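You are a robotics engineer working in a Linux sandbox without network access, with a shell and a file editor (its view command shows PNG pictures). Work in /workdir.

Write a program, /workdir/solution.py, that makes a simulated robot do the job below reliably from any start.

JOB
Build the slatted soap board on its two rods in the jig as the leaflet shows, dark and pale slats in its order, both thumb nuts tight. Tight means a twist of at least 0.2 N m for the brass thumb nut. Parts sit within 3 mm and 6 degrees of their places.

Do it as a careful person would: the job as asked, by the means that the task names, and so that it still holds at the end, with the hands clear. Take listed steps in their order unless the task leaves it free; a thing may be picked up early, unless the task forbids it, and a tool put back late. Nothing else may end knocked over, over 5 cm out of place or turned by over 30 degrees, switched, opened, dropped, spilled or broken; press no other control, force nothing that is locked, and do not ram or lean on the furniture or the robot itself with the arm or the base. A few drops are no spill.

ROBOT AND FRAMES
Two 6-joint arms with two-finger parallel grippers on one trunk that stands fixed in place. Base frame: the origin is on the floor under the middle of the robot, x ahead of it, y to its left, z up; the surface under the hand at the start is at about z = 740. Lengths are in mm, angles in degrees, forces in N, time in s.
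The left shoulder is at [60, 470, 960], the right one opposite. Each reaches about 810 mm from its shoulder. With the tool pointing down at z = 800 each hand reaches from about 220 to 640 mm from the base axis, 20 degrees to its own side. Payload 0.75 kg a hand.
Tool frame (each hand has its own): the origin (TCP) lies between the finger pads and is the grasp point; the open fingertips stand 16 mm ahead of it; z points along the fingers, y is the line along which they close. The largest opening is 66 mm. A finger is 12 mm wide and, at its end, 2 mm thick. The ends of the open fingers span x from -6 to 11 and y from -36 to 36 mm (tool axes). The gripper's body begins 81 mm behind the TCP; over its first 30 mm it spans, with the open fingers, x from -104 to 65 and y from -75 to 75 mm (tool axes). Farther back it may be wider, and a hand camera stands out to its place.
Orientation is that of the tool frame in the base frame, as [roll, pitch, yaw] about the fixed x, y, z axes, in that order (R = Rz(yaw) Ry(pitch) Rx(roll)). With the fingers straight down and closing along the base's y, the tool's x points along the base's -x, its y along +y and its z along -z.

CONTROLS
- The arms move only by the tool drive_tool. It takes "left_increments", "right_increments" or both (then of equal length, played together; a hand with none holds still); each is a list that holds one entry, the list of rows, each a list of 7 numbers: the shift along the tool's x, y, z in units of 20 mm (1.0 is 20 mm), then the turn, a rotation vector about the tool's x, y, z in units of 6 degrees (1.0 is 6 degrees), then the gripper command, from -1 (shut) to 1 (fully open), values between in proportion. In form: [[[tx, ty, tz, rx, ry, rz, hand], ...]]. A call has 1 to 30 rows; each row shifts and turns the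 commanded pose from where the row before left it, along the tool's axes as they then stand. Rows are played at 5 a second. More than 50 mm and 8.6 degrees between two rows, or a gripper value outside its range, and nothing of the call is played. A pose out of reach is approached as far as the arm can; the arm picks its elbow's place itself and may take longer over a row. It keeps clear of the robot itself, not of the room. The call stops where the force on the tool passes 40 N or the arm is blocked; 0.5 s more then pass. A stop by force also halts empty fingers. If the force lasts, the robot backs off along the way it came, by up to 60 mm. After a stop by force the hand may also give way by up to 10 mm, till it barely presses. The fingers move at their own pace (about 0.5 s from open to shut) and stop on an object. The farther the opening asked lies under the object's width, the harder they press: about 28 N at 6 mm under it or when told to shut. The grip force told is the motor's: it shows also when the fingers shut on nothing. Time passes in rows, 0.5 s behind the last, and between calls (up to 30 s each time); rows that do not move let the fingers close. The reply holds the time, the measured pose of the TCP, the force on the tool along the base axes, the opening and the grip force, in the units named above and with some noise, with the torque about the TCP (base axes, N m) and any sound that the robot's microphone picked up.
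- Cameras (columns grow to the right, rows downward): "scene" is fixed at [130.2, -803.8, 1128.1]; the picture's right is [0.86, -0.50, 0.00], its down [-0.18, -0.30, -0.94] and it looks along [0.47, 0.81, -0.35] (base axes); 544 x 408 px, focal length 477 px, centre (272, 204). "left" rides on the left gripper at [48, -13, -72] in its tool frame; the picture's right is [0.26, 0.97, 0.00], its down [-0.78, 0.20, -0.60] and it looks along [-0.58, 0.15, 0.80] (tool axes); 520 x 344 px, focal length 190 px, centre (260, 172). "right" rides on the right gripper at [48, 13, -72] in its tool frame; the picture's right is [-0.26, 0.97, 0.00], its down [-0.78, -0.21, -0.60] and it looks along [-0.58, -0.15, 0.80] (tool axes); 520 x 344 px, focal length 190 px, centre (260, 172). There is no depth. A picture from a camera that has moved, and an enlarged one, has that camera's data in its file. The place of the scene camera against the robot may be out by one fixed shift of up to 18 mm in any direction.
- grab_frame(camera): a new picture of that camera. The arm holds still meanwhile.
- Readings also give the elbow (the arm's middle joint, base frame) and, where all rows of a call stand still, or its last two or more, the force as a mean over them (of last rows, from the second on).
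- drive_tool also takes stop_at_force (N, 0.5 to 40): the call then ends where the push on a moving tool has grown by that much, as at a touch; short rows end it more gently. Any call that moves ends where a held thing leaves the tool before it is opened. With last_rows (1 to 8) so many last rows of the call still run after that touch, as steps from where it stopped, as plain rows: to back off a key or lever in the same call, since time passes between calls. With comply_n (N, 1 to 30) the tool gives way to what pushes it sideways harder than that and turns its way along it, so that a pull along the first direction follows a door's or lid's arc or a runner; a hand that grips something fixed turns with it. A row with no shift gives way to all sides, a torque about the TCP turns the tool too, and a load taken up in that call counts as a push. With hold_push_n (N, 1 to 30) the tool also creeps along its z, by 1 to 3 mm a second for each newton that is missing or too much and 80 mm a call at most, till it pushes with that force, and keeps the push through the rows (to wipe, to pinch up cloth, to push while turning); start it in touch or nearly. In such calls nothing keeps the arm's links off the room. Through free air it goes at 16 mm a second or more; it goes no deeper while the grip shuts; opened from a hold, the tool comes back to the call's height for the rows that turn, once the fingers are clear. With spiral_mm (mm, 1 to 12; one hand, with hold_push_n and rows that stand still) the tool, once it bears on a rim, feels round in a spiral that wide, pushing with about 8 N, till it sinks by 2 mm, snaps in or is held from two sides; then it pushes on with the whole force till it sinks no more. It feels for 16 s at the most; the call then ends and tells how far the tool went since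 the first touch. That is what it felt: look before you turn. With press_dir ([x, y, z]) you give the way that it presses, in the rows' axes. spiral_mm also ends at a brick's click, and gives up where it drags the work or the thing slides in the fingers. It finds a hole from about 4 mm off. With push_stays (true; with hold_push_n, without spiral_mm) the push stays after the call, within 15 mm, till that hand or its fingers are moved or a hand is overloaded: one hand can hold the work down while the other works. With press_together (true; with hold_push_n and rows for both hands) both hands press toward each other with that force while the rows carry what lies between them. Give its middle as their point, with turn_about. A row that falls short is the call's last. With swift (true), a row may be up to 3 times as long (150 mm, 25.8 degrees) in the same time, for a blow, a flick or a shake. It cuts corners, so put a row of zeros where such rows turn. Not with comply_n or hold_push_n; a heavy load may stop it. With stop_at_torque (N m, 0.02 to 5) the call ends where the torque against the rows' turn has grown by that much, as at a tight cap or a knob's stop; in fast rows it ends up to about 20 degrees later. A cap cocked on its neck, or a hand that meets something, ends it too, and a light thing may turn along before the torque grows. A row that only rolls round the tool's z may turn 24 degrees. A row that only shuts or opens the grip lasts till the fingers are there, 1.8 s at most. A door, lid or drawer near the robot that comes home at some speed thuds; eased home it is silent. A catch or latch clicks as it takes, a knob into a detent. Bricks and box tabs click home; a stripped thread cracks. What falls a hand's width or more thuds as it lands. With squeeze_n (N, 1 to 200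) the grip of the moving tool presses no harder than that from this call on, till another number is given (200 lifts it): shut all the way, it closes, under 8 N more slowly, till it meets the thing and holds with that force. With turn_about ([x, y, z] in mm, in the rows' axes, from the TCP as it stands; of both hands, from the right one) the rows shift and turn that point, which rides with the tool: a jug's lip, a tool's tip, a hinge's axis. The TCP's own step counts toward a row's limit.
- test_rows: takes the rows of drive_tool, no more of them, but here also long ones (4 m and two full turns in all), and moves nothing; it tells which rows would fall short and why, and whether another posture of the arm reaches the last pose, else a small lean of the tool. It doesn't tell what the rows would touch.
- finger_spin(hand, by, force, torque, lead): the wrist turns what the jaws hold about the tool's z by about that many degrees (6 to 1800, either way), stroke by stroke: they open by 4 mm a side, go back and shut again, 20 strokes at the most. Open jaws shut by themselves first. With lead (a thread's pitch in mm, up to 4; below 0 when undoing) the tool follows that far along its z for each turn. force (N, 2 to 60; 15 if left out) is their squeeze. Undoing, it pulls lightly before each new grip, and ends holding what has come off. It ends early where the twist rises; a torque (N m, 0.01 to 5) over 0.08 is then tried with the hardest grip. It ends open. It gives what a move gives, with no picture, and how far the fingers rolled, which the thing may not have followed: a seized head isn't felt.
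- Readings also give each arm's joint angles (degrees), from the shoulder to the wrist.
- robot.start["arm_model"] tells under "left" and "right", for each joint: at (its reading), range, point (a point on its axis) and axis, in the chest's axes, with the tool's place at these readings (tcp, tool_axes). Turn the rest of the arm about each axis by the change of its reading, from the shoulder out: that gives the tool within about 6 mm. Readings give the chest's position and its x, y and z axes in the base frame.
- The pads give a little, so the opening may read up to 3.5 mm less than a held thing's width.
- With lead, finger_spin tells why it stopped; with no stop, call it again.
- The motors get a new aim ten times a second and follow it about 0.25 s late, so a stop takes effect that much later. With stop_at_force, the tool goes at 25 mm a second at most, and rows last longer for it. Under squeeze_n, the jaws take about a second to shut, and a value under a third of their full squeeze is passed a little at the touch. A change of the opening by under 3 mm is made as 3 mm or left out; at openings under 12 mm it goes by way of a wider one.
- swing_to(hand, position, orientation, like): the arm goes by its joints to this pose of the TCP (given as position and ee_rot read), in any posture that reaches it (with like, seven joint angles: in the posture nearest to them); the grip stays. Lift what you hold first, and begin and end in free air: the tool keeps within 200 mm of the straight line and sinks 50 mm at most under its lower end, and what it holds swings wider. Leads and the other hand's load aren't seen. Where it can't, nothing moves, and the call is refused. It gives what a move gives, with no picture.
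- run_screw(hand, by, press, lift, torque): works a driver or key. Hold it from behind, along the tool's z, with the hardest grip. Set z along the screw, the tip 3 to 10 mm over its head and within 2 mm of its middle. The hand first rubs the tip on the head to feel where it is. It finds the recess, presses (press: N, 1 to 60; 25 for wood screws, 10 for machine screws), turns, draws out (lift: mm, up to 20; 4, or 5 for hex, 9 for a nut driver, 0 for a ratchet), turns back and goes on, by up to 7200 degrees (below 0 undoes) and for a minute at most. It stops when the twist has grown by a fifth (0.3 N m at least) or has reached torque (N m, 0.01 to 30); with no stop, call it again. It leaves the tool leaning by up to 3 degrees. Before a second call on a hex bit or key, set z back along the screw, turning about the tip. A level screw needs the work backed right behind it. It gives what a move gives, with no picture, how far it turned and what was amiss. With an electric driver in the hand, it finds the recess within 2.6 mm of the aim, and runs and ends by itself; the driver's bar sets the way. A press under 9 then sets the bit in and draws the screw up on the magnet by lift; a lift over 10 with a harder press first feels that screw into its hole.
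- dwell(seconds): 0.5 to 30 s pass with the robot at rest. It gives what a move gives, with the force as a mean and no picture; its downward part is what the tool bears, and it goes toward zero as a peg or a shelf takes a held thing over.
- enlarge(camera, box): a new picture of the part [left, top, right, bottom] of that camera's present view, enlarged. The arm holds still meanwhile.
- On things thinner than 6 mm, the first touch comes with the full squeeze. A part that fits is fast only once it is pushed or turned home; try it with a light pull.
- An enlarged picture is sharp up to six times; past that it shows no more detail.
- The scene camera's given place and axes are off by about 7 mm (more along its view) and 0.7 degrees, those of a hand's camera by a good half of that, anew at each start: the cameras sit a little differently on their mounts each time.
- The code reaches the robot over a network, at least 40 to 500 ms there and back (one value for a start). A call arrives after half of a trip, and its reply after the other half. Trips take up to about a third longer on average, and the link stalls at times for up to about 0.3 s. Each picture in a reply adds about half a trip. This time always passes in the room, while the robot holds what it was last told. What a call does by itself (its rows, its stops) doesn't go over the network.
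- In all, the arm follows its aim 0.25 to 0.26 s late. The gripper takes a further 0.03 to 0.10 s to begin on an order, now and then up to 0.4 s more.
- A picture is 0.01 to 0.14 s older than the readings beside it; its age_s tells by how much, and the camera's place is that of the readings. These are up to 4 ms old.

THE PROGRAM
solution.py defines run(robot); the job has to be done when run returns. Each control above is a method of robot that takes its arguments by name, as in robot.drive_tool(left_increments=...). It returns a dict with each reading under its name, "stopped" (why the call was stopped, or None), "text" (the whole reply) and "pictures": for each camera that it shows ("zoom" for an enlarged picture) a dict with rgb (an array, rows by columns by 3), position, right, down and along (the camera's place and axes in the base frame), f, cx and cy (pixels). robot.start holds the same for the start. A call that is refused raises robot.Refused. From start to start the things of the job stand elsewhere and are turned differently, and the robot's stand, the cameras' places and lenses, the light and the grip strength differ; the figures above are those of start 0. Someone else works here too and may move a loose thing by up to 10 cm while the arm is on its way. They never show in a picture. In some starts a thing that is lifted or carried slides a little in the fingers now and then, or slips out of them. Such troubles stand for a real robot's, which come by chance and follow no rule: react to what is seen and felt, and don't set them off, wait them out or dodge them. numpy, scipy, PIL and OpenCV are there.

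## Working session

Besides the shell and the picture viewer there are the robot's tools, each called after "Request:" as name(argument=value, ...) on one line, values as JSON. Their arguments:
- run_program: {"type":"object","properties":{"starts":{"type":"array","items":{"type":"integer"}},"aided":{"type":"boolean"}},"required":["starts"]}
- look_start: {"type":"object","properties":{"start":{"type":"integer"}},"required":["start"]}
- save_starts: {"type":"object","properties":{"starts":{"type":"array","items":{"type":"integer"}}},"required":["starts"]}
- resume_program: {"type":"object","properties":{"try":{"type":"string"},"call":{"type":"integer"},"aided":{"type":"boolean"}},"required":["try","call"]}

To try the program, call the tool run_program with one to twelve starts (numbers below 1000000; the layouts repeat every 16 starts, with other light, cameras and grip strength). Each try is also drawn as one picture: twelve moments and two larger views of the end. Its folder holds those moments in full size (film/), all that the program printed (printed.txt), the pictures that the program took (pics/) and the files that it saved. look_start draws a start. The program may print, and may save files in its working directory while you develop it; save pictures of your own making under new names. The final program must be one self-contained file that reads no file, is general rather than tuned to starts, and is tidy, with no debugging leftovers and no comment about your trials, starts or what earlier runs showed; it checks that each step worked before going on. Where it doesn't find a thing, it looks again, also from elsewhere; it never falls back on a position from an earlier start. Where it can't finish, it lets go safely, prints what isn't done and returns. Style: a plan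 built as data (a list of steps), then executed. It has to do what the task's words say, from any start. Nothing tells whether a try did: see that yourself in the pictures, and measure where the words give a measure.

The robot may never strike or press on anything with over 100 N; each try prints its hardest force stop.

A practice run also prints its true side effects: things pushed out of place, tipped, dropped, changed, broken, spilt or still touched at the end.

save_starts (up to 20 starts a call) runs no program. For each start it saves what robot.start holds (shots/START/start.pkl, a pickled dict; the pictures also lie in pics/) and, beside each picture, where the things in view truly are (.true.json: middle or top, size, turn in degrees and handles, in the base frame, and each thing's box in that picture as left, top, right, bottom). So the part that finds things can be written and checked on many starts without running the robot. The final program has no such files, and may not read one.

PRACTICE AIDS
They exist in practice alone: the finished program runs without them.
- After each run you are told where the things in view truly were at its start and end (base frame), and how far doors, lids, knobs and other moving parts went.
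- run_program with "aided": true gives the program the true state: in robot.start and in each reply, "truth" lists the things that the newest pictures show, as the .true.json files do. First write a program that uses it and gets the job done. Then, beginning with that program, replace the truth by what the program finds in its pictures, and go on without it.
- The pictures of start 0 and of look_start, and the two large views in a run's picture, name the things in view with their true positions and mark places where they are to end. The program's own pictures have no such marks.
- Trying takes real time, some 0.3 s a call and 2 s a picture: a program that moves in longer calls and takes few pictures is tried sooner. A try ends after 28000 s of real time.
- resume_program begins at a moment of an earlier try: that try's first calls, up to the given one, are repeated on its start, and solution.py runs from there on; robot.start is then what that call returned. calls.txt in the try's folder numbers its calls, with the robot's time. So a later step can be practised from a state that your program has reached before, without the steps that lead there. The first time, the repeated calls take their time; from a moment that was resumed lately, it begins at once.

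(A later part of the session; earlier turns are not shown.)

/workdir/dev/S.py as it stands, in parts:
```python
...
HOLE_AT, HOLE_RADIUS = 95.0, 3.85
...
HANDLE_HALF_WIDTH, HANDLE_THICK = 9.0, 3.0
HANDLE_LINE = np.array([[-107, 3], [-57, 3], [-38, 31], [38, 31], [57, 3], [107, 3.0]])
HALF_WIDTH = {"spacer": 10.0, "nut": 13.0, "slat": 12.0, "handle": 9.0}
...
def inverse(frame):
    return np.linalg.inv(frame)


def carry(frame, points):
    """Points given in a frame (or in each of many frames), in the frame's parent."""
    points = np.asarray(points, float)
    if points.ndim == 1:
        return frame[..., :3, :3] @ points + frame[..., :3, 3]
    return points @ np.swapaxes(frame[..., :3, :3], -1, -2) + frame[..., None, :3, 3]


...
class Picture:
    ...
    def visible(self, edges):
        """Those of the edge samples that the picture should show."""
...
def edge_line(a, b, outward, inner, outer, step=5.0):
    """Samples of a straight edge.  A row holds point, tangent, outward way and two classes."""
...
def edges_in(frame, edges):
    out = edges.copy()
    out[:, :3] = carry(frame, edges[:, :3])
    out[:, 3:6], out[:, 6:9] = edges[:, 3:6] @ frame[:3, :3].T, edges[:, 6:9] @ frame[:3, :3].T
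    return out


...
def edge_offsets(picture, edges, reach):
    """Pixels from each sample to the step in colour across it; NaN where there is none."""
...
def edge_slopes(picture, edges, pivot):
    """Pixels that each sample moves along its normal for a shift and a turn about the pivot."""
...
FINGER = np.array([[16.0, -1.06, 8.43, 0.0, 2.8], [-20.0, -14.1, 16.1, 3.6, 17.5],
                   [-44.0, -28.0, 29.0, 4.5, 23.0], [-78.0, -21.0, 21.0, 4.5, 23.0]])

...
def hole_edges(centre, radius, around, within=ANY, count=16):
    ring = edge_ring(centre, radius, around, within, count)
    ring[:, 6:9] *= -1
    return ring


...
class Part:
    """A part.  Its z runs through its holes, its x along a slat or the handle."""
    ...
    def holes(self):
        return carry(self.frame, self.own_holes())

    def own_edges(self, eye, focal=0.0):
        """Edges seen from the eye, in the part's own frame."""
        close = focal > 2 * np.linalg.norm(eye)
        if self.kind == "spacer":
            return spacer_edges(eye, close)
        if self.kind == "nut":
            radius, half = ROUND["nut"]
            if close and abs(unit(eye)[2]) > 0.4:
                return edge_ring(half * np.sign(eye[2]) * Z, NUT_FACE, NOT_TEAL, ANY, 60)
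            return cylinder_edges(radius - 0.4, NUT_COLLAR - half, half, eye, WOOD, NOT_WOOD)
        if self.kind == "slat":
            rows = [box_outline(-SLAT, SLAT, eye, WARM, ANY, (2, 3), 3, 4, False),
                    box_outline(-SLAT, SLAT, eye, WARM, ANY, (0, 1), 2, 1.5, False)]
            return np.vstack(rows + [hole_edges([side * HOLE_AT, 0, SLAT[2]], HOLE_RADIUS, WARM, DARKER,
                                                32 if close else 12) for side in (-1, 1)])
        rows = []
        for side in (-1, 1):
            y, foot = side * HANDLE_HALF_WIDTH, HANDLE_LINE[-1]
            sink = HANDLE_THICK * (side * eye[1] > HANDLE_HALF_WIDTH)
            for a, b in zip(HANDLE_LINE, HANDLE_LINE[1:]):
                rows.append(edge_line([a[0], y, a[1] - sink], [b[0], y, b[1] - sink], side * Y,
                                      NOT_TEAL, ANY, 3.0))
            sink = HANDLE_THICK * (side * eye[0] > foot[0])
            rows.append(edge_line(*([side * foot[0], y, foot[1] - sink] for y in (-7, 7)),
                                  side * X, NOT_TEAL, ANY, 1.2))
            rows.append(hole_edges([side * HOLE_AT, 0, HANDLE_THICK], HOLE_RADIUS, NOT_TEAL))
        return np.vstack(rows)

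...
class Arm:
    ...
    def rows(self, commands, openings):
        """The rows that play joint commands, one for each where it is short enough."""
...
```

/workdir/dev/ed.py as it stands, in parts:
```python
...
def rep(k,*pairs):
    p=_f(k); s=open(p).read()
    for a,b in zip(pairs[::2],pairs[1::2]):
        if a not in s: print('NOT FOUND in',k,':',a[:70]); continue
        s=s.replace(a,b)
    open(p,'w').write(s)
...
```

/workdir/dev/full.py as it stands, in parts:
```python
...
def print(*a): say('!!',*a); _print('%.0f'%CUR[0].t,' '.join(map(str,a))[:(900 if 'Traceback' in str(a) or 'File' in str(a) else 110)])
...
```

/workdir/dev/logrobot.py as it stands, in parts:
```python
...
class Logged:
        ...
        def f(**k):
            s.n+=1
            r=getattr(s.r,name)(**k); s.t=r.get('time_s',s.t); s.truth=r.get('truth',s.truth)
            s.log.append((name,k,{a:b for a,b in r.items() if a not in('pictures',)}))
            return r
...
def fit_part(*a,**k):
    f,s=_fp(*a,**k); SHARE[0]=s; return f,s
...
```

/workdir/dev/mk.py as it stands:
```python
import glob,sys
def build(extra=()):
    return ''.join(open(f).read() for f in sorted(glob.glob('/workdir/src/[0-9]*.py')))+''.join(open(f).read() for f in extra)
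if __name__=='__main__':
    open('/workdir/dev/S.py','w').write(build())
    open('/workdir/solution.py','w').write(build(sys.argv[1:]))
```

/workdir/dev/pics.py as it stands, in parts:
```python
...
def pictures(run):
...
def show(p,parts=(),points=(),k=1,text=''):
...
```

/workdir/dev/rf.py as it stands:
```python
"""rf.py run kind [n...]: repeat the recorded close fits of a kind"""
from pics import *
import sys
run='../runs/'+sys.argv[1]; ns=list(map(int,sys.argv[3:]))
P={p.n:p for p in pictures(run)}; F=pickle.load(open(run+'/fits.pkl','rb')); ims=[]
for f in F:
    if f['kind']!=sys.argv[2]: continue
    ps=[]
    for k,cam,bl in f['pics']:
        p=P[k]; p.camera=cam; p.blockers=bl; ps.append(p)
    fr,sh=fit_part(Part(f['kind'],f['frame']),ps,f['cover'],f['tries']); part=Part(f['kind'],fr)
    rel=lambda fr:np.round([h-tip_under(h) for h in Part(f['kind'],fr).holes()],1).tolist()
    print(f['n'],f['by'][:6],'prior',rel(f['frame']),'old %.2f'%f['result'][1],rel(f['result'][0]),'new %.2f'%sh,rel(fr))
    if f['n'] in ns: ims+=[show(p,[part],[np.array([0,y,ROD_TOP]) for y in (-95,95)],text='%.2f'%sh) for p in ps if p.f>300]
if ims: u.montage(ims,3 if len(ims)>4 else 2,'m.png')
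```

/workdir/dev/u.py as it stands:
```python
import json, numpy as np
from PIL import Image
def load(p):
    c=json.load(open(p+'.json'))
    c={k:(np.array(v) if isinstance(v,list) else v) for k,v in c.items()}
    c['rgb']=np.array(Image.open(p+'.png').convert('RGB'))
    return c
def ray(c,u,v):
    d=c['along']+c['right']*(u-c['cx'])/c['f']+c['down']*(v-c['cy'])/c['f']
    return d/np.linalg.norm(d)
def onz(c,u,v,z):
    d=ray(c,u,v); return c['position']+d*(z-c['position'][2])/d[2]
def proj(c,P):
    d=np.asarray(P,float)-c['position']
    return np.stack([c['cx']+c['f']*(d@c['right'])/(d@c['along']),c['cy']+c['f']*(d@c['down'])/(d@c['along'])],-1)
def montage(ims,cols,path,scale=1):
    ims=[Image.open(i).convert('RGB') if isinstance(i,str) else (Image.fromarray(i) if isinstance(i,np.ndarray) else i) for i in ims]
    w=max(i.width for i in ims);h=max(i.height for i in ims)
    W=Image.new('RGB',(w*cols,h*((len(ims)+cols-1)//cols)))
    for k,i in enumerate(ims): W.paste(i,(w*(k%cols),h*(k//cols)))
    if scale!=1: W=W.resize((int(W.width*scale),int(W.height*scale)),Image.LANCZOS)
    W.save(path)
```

View /workdir/dev/m.png

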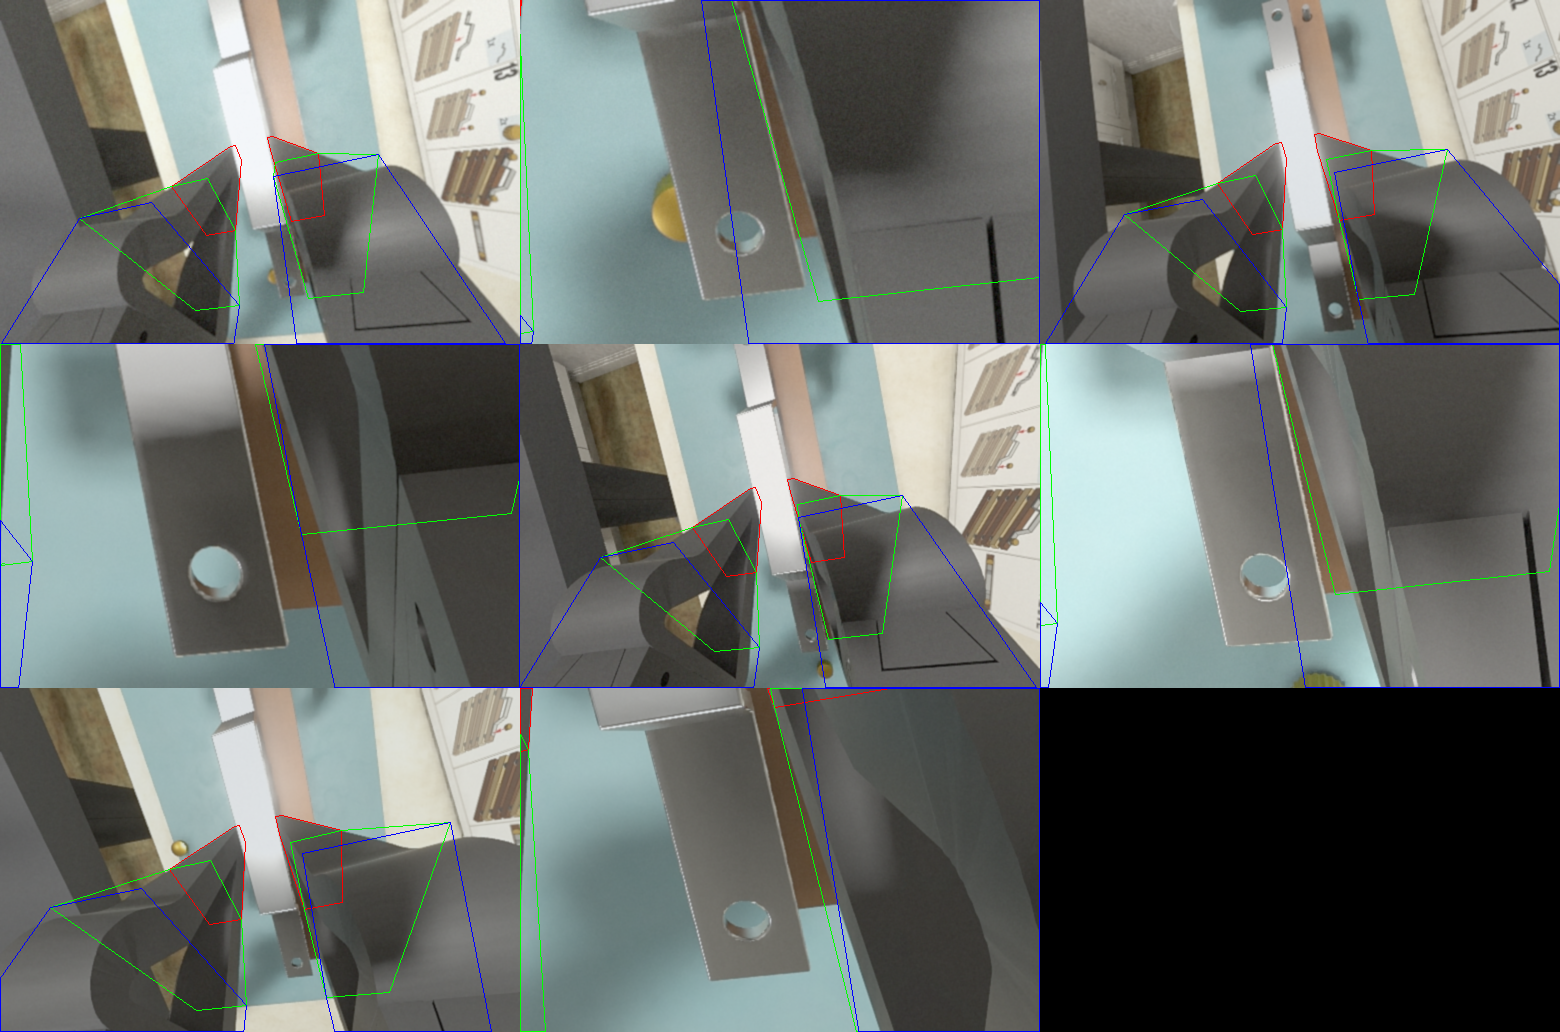

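```bash
cd /workdir/dev; cat ed.py; cat > e1.py <<'E'
from ed import *
rep('30',"[-44.0, -28.0, 29.0, 4.5, 23.0], [-78.0, -21.0, 21.0, 4.5, 23.0]])","[-44.0, -28.0, 29.0, 5.5, 23.0], [-78.0, -21.0, 21.0, 9.0, 23.0]])")
rep('40',"""            rows.append(hole_edges([side * HOLE_AT, 0, HANDLE_THICK], HOLE_RADIUS, NOT_TEAL))
""","""            rows.append(hole_edges([side * HOLE_AT, 0, HANDLE_THICK], HOLE_RADIUS + 0.3, NOT_TEAL))
            bend = HANDLE_LINE[3]
            if side * eye[0] - bend[0] < 0.5 * (bend[1] - eye[2]):
                rows.append(edge_line(*([side * bend[0], y, bend[1]] for y in (-7, 7)),
                                      side * X, NOT_TEAL, ANY, 1.2))
""")
E
python3 e1.py; python3 mk.py logrobot.py full.py
cat > t1.py <<'E'
from pics import *
ims=[]
for r,n in (('020_start3',418),('020_start8',455),('020_start0',491),('020_start5',478)):
    run='../runs/'+r; P={p.n:p for p in pictures(run)}; f=[f for f in pickle.load(open(run+'/fits.pkl','rb')) if f['n']==n][0]; ps=[]
    for k,cam,bl in f['pics']:
        p=P[k]; p.camera=cam; p.blockers=bl; ps.append(p)
    fr,sh=fit_part(Part('handle',f['frame']),ps,f['cover'],4); print(sh,carry(inverse(fr),ps[0].camera[:3,3]),carry(inverse(fr),ps[2].camera[:3,3]))
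    pts=carry(fr,[[x,y,z] for x,z in HANDLE_LINE[1:-1] for y in (-9,9)])
    im=show(ps[0],[Part('handle',fr)],pts,k=3); ims.append(im[:1000,550:1050].copy())
    im=show(ps[2],[Part('handle',fr)],pts,k=3); ims.append(im[:1000,650:1150].copy())
u.montage(ims,4,'m.png')
E
python3 t1.py
```

```text
import glob
def _f(k): return glob.glob(f'/workdir/src/{k}*.py')[0]
def rep(k,*pairs):
    p=_f(k); s=open(p).read()
    for a,b in zip(pairs[::2],pairs[1::2]):
        if a not in s: print('NOT FOUND in',k,':',a[:70]); continue
        s=s.replace(a,b)
    open(p,'w').write(s)
def between(k,a,b,new):
    p=_f(k); s=open(p).read(); i=s.index(a); j=s.index(b,i+1) if b else len(s)
    open(p,'w').write(s[:i]+new+s[j:])
0.8823529411764706 [  0.24 -16.48 126.39] [146.18 -33.3  162.26]
0.8428927680798005 [-20.15  -9.36 120.79] [161.28 -13.01 153.16]
0.8657142857142858 [ -5.28 -19.66 123.76] [149.99 -41.44 153.08]
0.8045325779036827 [  6.68 -12.43 115.05] [154.74 -36.09 150.09]
```

View /workdir/dev/m.png

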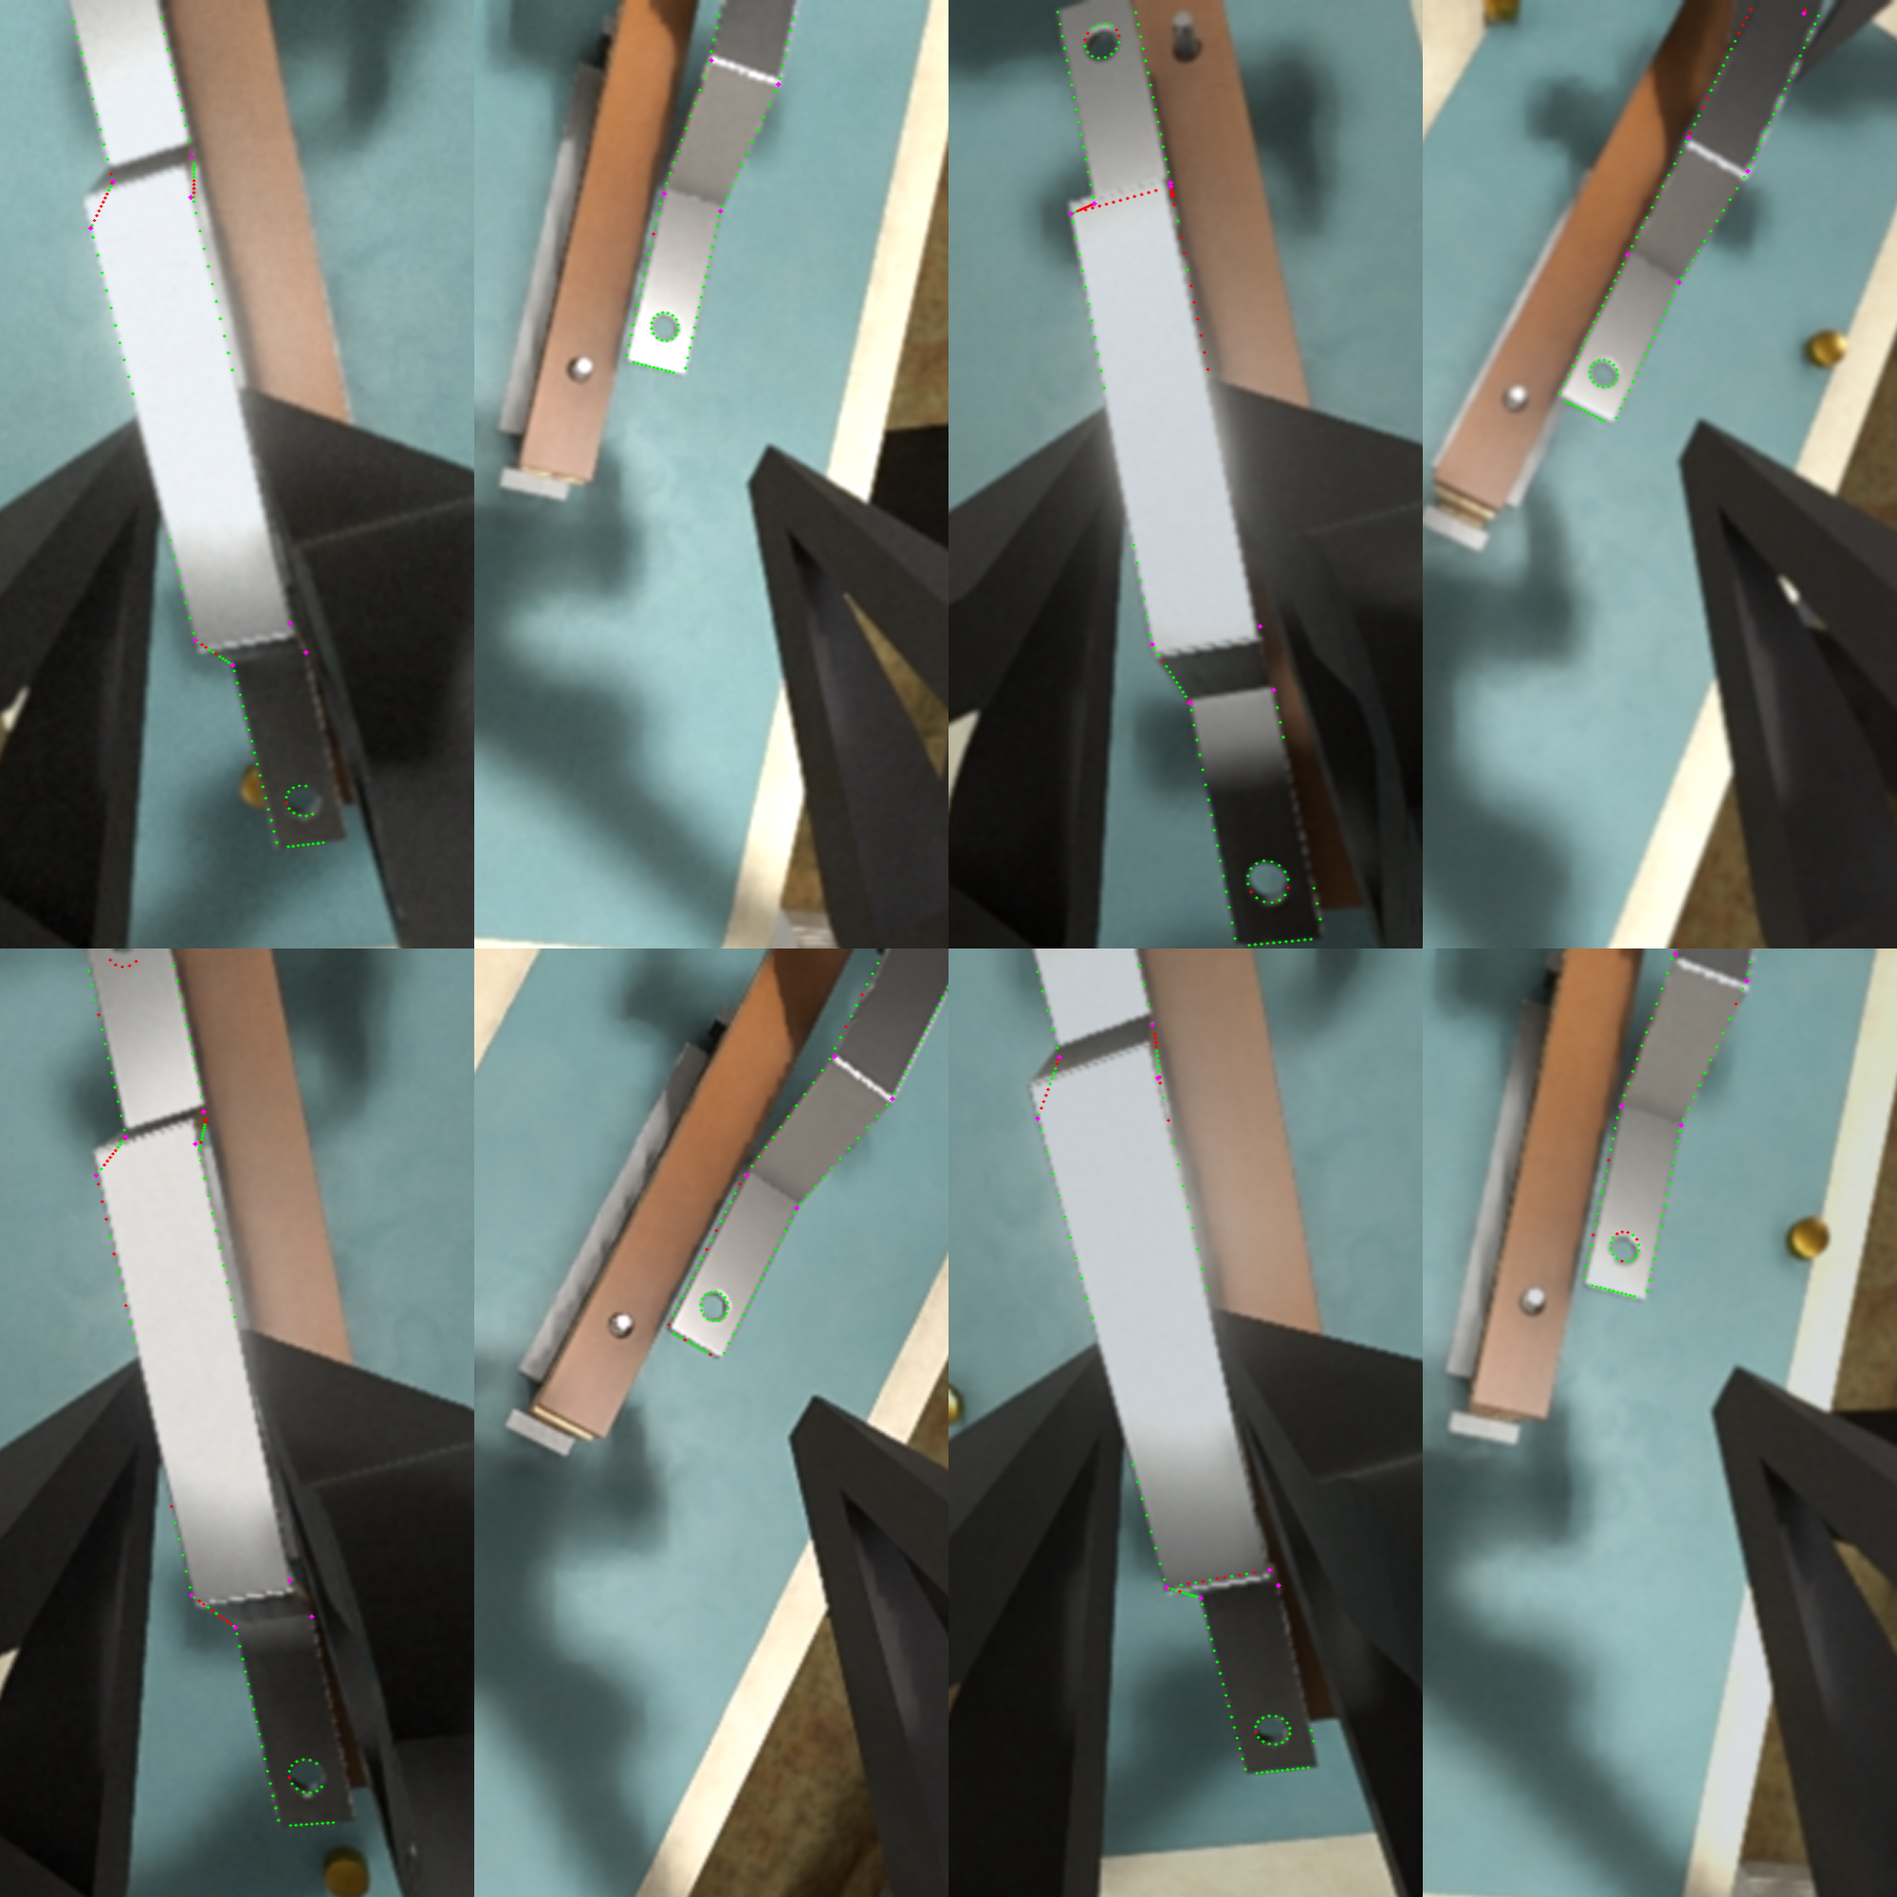

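```bash
cd /workdir/dev; cat > e1.py <<'E'
from ed import *
rep('40',"""            bend = HANDLE_LINE[3]
            if side * eye[0] - bend[0] < 0.5 * (bend[1] - eye[2]):
                rows.append(edge_line(*([side * bend[0], y, bend[1]] for y in (-7, 7)),
                                      side * X, NOT_TEAL, ANY, 1.2))
""","""            for x, z in HANDLE_LINE[3:5] * [side, 1] if abs(eye[0]) < 25 else ():
                rows.append(edge_line([x, -7, z], [x, 7, z], side * X, NOT_TEAL, ANY, 1.5))
""")
E
python3 e1.py; python3 mk.py logrobot.py full.py
cat > t1.py <<'E'
from pics import *
import S
D=[]
for r in ('020_start3','020_start8','020_start0','020_start5'):
    run='../runs/'+r; P={p.n:p for p in pictures(run)}
    for f in pickle.load(open(run+'/fits.pkl','rb')):
        if f['kind']=='handle' and len(f['pics'])>2 and f['result'][1]>.5:
            ps=[]
            for k,cam,bl in f['pics']:
                p=P[k]; p.camera=cam; p.blockers=bl; ps.append(p)
            D.append((r,f,ps))
# offsets of the cross edges in the whole views, in mm along x
for r,f,ps in D:
    fr,sh=fit_part(Part('handle',f['frame']),ps,f['cover'],4); out=[]
    for p in ps:
        if p.f>300: continue
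        eye=carry(inverse(fr),p.camera[:3,3]); o=[]
        for x,z in HANDLE_LINE:
            e=p.visible(edges_in(fr,edge_line([x,-6,z],[x,6,z],np.sign(x)*X,ANY,ANY,1.5)))
            if len(e)<3: o.append(np.nan); continue
            off=edge_offsets(p,e,np.full(len(e),12.)); sl=edge_slopes(p,e,fr[:3,3])[:,:3]@fr[:3,0]*np.sign(x)
            o.append(np.nanmedian(off/sl))
        print(r,f['n'],f['by'][:6],'%.2f'%sh,'eye',eye.round(),np.round(o,1),'z',Part('handle',fr).holes()[:,2].round(1))
E
python3 t1.py 2>&1 | grep -v -i warn; python3 - <<'E'
import json,glob
for f in glob.glob('/workdir/shots/*/pics/*scene*.true.json')[:3]:
    T=json.load(open(f)); T=T.get('things',T) if isinstance(T,dict) else T
    print([t for t in T if 'handle' in t['name']])
E
```

```text
020_start3 408 settle 0.83 eye [  0. -16. 152.] [ 0.2 -7.2  2.4  3.  -0.4  nan] z [747.9 748.6]
020_start3 418 measur 0.87 eye [ -0. -15. 124.] [-0.1 -3.9  2.8  3.   0.1  nan] z [926.2 925.7]
020_start3 418 measur 0.87 eye [146. -32. 159.] [ nan  nan  nan -0.1 -1.2 -0.1] z [926.2 925.7]
020_start8 445 settle 0.81 eye [-20. -12. 149.] [-6.5 -0.4  2.7  1.9 -0.8 -0.2] z [748.2 748.3]
020_start8 455 measur 0.83 eye [-20.  -9. 121.] [-0.2 -0.6  2.2  1.   0.3  nan] z [926.2 927.6]
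020_start8 455 measur 0.83 eye [161. -13. 153.] [ nan  nan  nan  0.4 -0.8  0.2] z [926.2 927.6]
020_start8 501 rests_ 0.84 eye [-73. -16. 156.] [-0.  -2.   0.2  5.2  9.8  0.1] z [902.3 906.8]
020_start8 501 rests_ 0.84 eye [180.   9. 207.] [ nan 18.6  3.   0.9 -0.2  1.3] z [902.3 906.8]
020_start0 479 settle 0.91 eye [  5.  16. 152.] [-0.  -0.5  2.5  1.9 -0.3  0.1] z [748.2 748.2]
020_start0 491 measur 0.82 eye [ -5. -20. 124.] [-0.3 -6.3  2.2  4.5 -0.1  nan] z [924.9 923.6]
020_start0 491 measur 0.82 eye [150. -41. 154.] [ nan  nan  nan -0.8 -1.4 -0.1] z [924.9 923.6]
020_start0 508 rests_ 0.89 eye [-29. -23. 167.] [ 0.2 -1.3  1.6  3.7  0.9  nan] z [904.3 905.3]
020_start0 508 rests_ 0.89 eye [162.  -7. 212.] [ nan  nan  nan  1.  -0.3  0.8] z [904.3 905.3]
020_start5 478 measur 0.79 eye [  5. -12. 114.] [-0.1 -1.3  2.4  2.9  0.   nan] z [926.8 927.6]
020_start5 478 measur 0.79 eye [153. -35. 150.] [ nan  nan  nan  0.2 -1.  -0. ] z [926.8 927.6]
020_start5 512 rests_ 0.95 eye [-32. -10. 165.] [ 0.1 -1.2  1.8  3.4  1.1  nan] z [905.1 905.2]
020_start5 512 rests_ 0.95 eye [163. -12. 213.] [ nan  nan  nan  0.5 -0.6  0.8] z [905.1 905.2]
[{'name': 'steel hanging handle', 'centre': [358.0, -50.0, 763.0], 'size': [214.0, 18.0, 31.0], 'yaw': -90.0, 'tilt': 0, 'foot_top_z': [748.0, 779.0], 'box': [156, 201, 225, 279]}]
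[{'name': 'steel hanging handle', 'centre': [358.0, 0.0, 763.0], 'size': [214.0, 18.0, 31.0], 'yaw': -90.0, 'tilt': 0, 'foot_top_z': [748.0, 779.0], 'box': [220, 213, 279, 270]}]
[{'name': 'steel hanging handle', 'centre': [358.0, 0.0, 763.0], 'size': [214.0, 18.0, 31.0], 'yaw': -90.0, 'tilt': 0, 'foot_top_z': [748.0, 779.0], 'box': [194, 215, 224, 288]}]
```

```bash
cd /workdir/dev; cat > e1.py <<'E'
from ed import *
rep('10',"[[-107, 3], [-57, 3], [-38, 31], [38, 31], [57, 3], [107, 3.0]]","[[-107, 3], [-56, 3], [-40.5, 31], [40.5, 31], [56, 3], [107, 3]]")
rep('40',"""            for x, z in HANDLE_LINE[3:5] * [side, 1] if abs(eye[0]) < 25 else ():
                rows.append(edge_line([x, -7, z], [x, 7, z], side * X, NOT_TEAL, ANY, 1.5))
""","""            if abs(eye[0]) < 35:
                x, z = HANDLE_LINE[3] * [side, 1]
                rows.append(edge_line([x, -7, z], [x, 7, z], side * X, NOT_TEAL, ANY, 1.2))
""")
E
python3 e1.py; python3 mk.py logrobot.py full.py;  for s in 0 3 5 8; do python3 rf.py 020_start$s handle | cut -c1-200; echo; done
```

```text
460 settle prior [[-67.4, -19.4, -167.0], [-146.0, -36.4, -167.0]] old 0.00 [[-67.4, -19.4, -167.0], [-146.0, -36.4, -167.0]] new 0.00 [[-67.4, -19.4, -167.0], [-146.0, -36.4, -167.0]]
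479 settle prior [[-98.6, -114.3, -167.0], [-168.5, 62.3, -167.0]] old 0.94 [[-98.5, -114.2, -166.9], [-168.9, 62.3, -166.7]] new 0.94 [[-98.5, -114.2, -166.9], [-168.9, 62.3, -166.7]]
491 measur prior [[-20.8, -12.2, 11.2], [-20.2, -12.2, 10.8]] old 0.85 [[-19.8, -13.6, 10.1], [-19.9, -13.6, 9.9]] new 0.84 [[-19.7, -13.0, 11.1], [-19.8, -13.0, 11.0]]
495 measur prior [[-0.1, -0.4, -8.5], [1.2, -0.7, 3.2]] old 0.95 [[0.1, -1.5, -6.5], [1.6, -1.7, 0.7]] new 0.95 [[-0.1, -1.0, -8.1], [1.7, -1.3, 1.8]]
501 measur prior [[0.7, -2.0, -7.5], [0.3, -2.0, -9.1]] old 0.96 [[0.6, -1.3, -8.3], [0.3, -1.3, -8.3]] new 0.99 [[0.5, -1.0, -8.5], [0.2, -1.0, -8.5]]
508 rests_ prior [[-0.0, 0.0, -9.0], [0.0, 0.0, -9.0]] old 0.91 [[1.1, -0.8, -10.0], [0.6, -0.8, -8.7]] new 0.93 [[0.9, -0.4, -9.2], [0.4, -0.4, -10.0]]

408 settle prior [[-120.1, -0.3, -167.0], [-119.7, -0.3, -167.0]] old 0.86 [[-119.9, 0.3, -166.6], [-120.0, 0.3, -166.7]] new 0.89 [[-120.0, 0.2, -166.7], [-120.0, 0.2, -166.4]]
418 measur prior [[-19.5, -14.0, 12.1], [-18.7, -14.0, 11.1]] old 0.89 [[-14.4, -14.8, 29.7], [-20.9, -16.5, 4.7]] new 0.90 [[-19.8, -14.6, 10.3], [-19.9, -14.6, 8.3]]
423 measur prior [[-0.7, 1.3, -4.7], [-0.2, 0.8, 8.2]] old 0.96 [[-3.7, -2.6, 5.4], [1.8, -3.0, -5.1]] new 0.85 [[-6.5, -1.5, -9.7], [2.3, -2.0, -0.2]]
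428 measur prior [[-0.9, 1.6, -4.9], [-2.2, 1.2, 6.9]] old 1.00 [[-1.3, -1.7, 4.1], [-2.1, -2.0, -6.8]] new 0.94 [[-3.4, -0.9, -9.1], [-1.8, -1.0, -3.6]]
432 measur prior [[-2.5, 0.8, -6.6], [-2.6, 0.5, 5.4]] old 1.00 [[-2.3, -2.8, 0.9], [-2.6, -2.9, -4.9]] new 1.00 [[-2.6, -2.9, 2.0], [-2.8, -3.1, -6.4]]
436 measur prior [[1.0, 1.7, -4.8], [0.8, 1.3, 7.8]] old 0.93 [[0.0, -0.1, -0.3], [1.5, -0.1, 2.7]] new 0.98 [[0.3, -0.4, 1.8], [1.3, -0.4, 0.5]]
440 measur prior [[-0.2, 1.8, -5.5], [-0.1, 1.5, 6.3]] old 0.95 [[-0.4, -0.3, -0.1], [-0.7, -0.3, -0.1]] new 0.98 [[-0.3, -0.3, 0.7], [-0.7, -0.3, -0.6]]
444 measur prior [[0.4, -0.1, -5.7], [0.4, -0.5, 6.8]] old 0.93 [[-0.2, -2.4, -0.5], [0.6, -2.4, 0.9]] new 0.98 [[0.1, -2.5, 0.6], [0.5, -2.5, 0.0]]

467 settle prior [[-123.5, 21.3, -167.0], [-112.5, 21.0, -167.0]] old 0.96 [[-123.7, 21.0, -167.5], [-112.9, 20.6, -167.5]] new 0.96 [[-123.7, 21.3, -167.2], [-112.8, 21.0, -167.1]]
478 measur prior [[-20.5, -14.1, 12.0], [-20.7, -14.1, 11.7]] old 0.87 [[-20.8, -14.3, 10.6], [-20.2, -14.3, 13.2]] new 0.84 [[-20.1, -14.1, 12.0], [-20.2, -14.1, 12.9]]
483 measur prior [[-1.9, 0.5, -7.7], [-2.1, 0.1, 3.8]] old 0.89 [[0.2, -2.2, -3.1], [-2.3, -2.2, -2.8]] new 0.89 [[-1.3, -1.0, -7.6], [-1.7, -1.2, 1.4]]
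489 measur prior [[0.4, -0.6, -7.5], [0.5, -0.9, 3.4]] old 0.89 [[-0.4, -2.5, -2.9], [0.5, -2.5, -2.6]] new 0.99 [[-1.3, -1.2, -5.4], [0.9, -1.4, 0.5]]
494 measur prior [[-2.1, 0.7, -6.6], [-2.3, 0.3, 5.3]] old 0.91 [[-2.5, -1.9, -0.6], [-2.4, -1.9, -3.5]] new 0.90 [[-3.0, -1.9, -2.6], [-2.5, -1.9, -4.0]]
499 measur prior [[1.0, -0.8, -6.9], [0.8, -1.1, 4.3]] old 0.82 [[0.6, -0.9, -8.0], [1.0, -1.4, 6.6]] new 0.92 [[0.5, -0.7, -6.5], [1.1, -1.2, 7.3]]
505 measur prior [[1.6, -1.5, -5.1], [2.4, -1.6, -6.3]] old 0.90 [[1.3, -1.2, -5.2], [2.1, -1.2, -7.0]] new 0.92 [[0.7, -1.0, -8.7], [2.1, -1.0, -6.7]]
512 rests_ prior [[-0.0, 0.0, -9.0], [0.0, 0.0, -9.0]] old 0.95 [[0.7, -0.1, -9.6], [0.9, -0.1, -9.2]] new 0.94 [[0.6, 0.2, -8.9], [1.0, 0.2, -9.0]]

445 settle prior [[-120.0, 0.0, -167.0], [-119.9, 0.0, -167.0]] old 0.87 [[-120.1, -0.5, -167.1], [-120.5, -0.5, -166.8]] new 0.84 [[-120.1, -0.5, -167.1], [-120.4, -0.5, -166.5]]
455 measur prior [[-20.2, -13.2, 10.6], [-19.4, -13.2, 11.2]] old 0.86 [[-20.7, -13.1, 10.7], [-20.1, -13.1, 11.8]] new 0.85 [[-20.6, -13.3, 10.4], [-20.2, -13.3, 11.2]]
460 measur prior [[-0.3, 0.6, -7.2], [-0.2, 0.1, 5.4]] old 0.89 [[-0.3, -2.7, -2.1], [-0.1, -2.7, -1.8]] new 0.88 [[-0.1, -0.3, -8.2], [-0.0, -0.6, 2.7]]
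467 measur prior [[1.4, -1.2, -5.2], [2.7, -1.6, 6.7]] old 0.88 [[-0.2, -1.8, -2.5], [2.8, -2.1, 7.5]] new 0.95 [[1.4, -0.2, -9.6], [2.7, -1.2, 9.6]]
474 measur prior [[-0.9, 2.4, -3.9], [-1.6, 2.0, 9.0]] old 0.86 [[0.5, -0.5, 2.6], [-1.1, -0.6, -2.3]] new 0.86 [[0.9, 1.1, -1.4], [-1.0, 1.1, 0.5]]
478 measur prior [[1.4, 2.3, -4.8], [0.5, 1.9, 8.1]] old 0.82 [[1.6, 4.4, -8.3], [1.3, 3.1, 13.8]] new 0.84 [[1.7, 4.4, -8.2], [1.3, 3.2, 13.7]]
484 measur prior [[0.8, 1.7, -6.2], [0.4, 1.3, 6.1]] old 0.97 [[1.2, -2.3, 1.9], [-0.1, -2.5, -6.5]] new 0.93 [[1.0, -1.5, 0.9], [-0.2, -1.6, -5.2]]
489 measur prior [[0.0, -1.3, -7.2], [0.1, -1.7, 4.7]] old 0.84 [[-0.2, -0.6, -9.4], [0.2, -1.4, 8.2]] new 0.77 [[-0.7, 5.9, -17.3], [0.7, 2.2, 20.0]]
494 measur prior [[0.6, -1.0, -8.2], [1.3, -1.0, -9.3]] old 0.94 [[0.6, -1.5, -5.3], [1.3, -1.7, -13.8]] new 1.00 [[0.6, -0.9, -5.5], [1.3, -1.1, -13.7]]
501 rests_ prior [[-0.0, 0.0, -9.0], [0.0, 0.0, -9.0]] old 0.86 [[0.7, 0.7, -11.8], [1.0, 0.7, -8.2]] new 0.85 [[0.6, 0.5, -12.5], [1.0, 0.5, -8.2]]
```

```bash
cd /workdir/dev; python3 rf.py 020_start8 handle 489 494 501 >/dev/null
```

```text
(no output)
```

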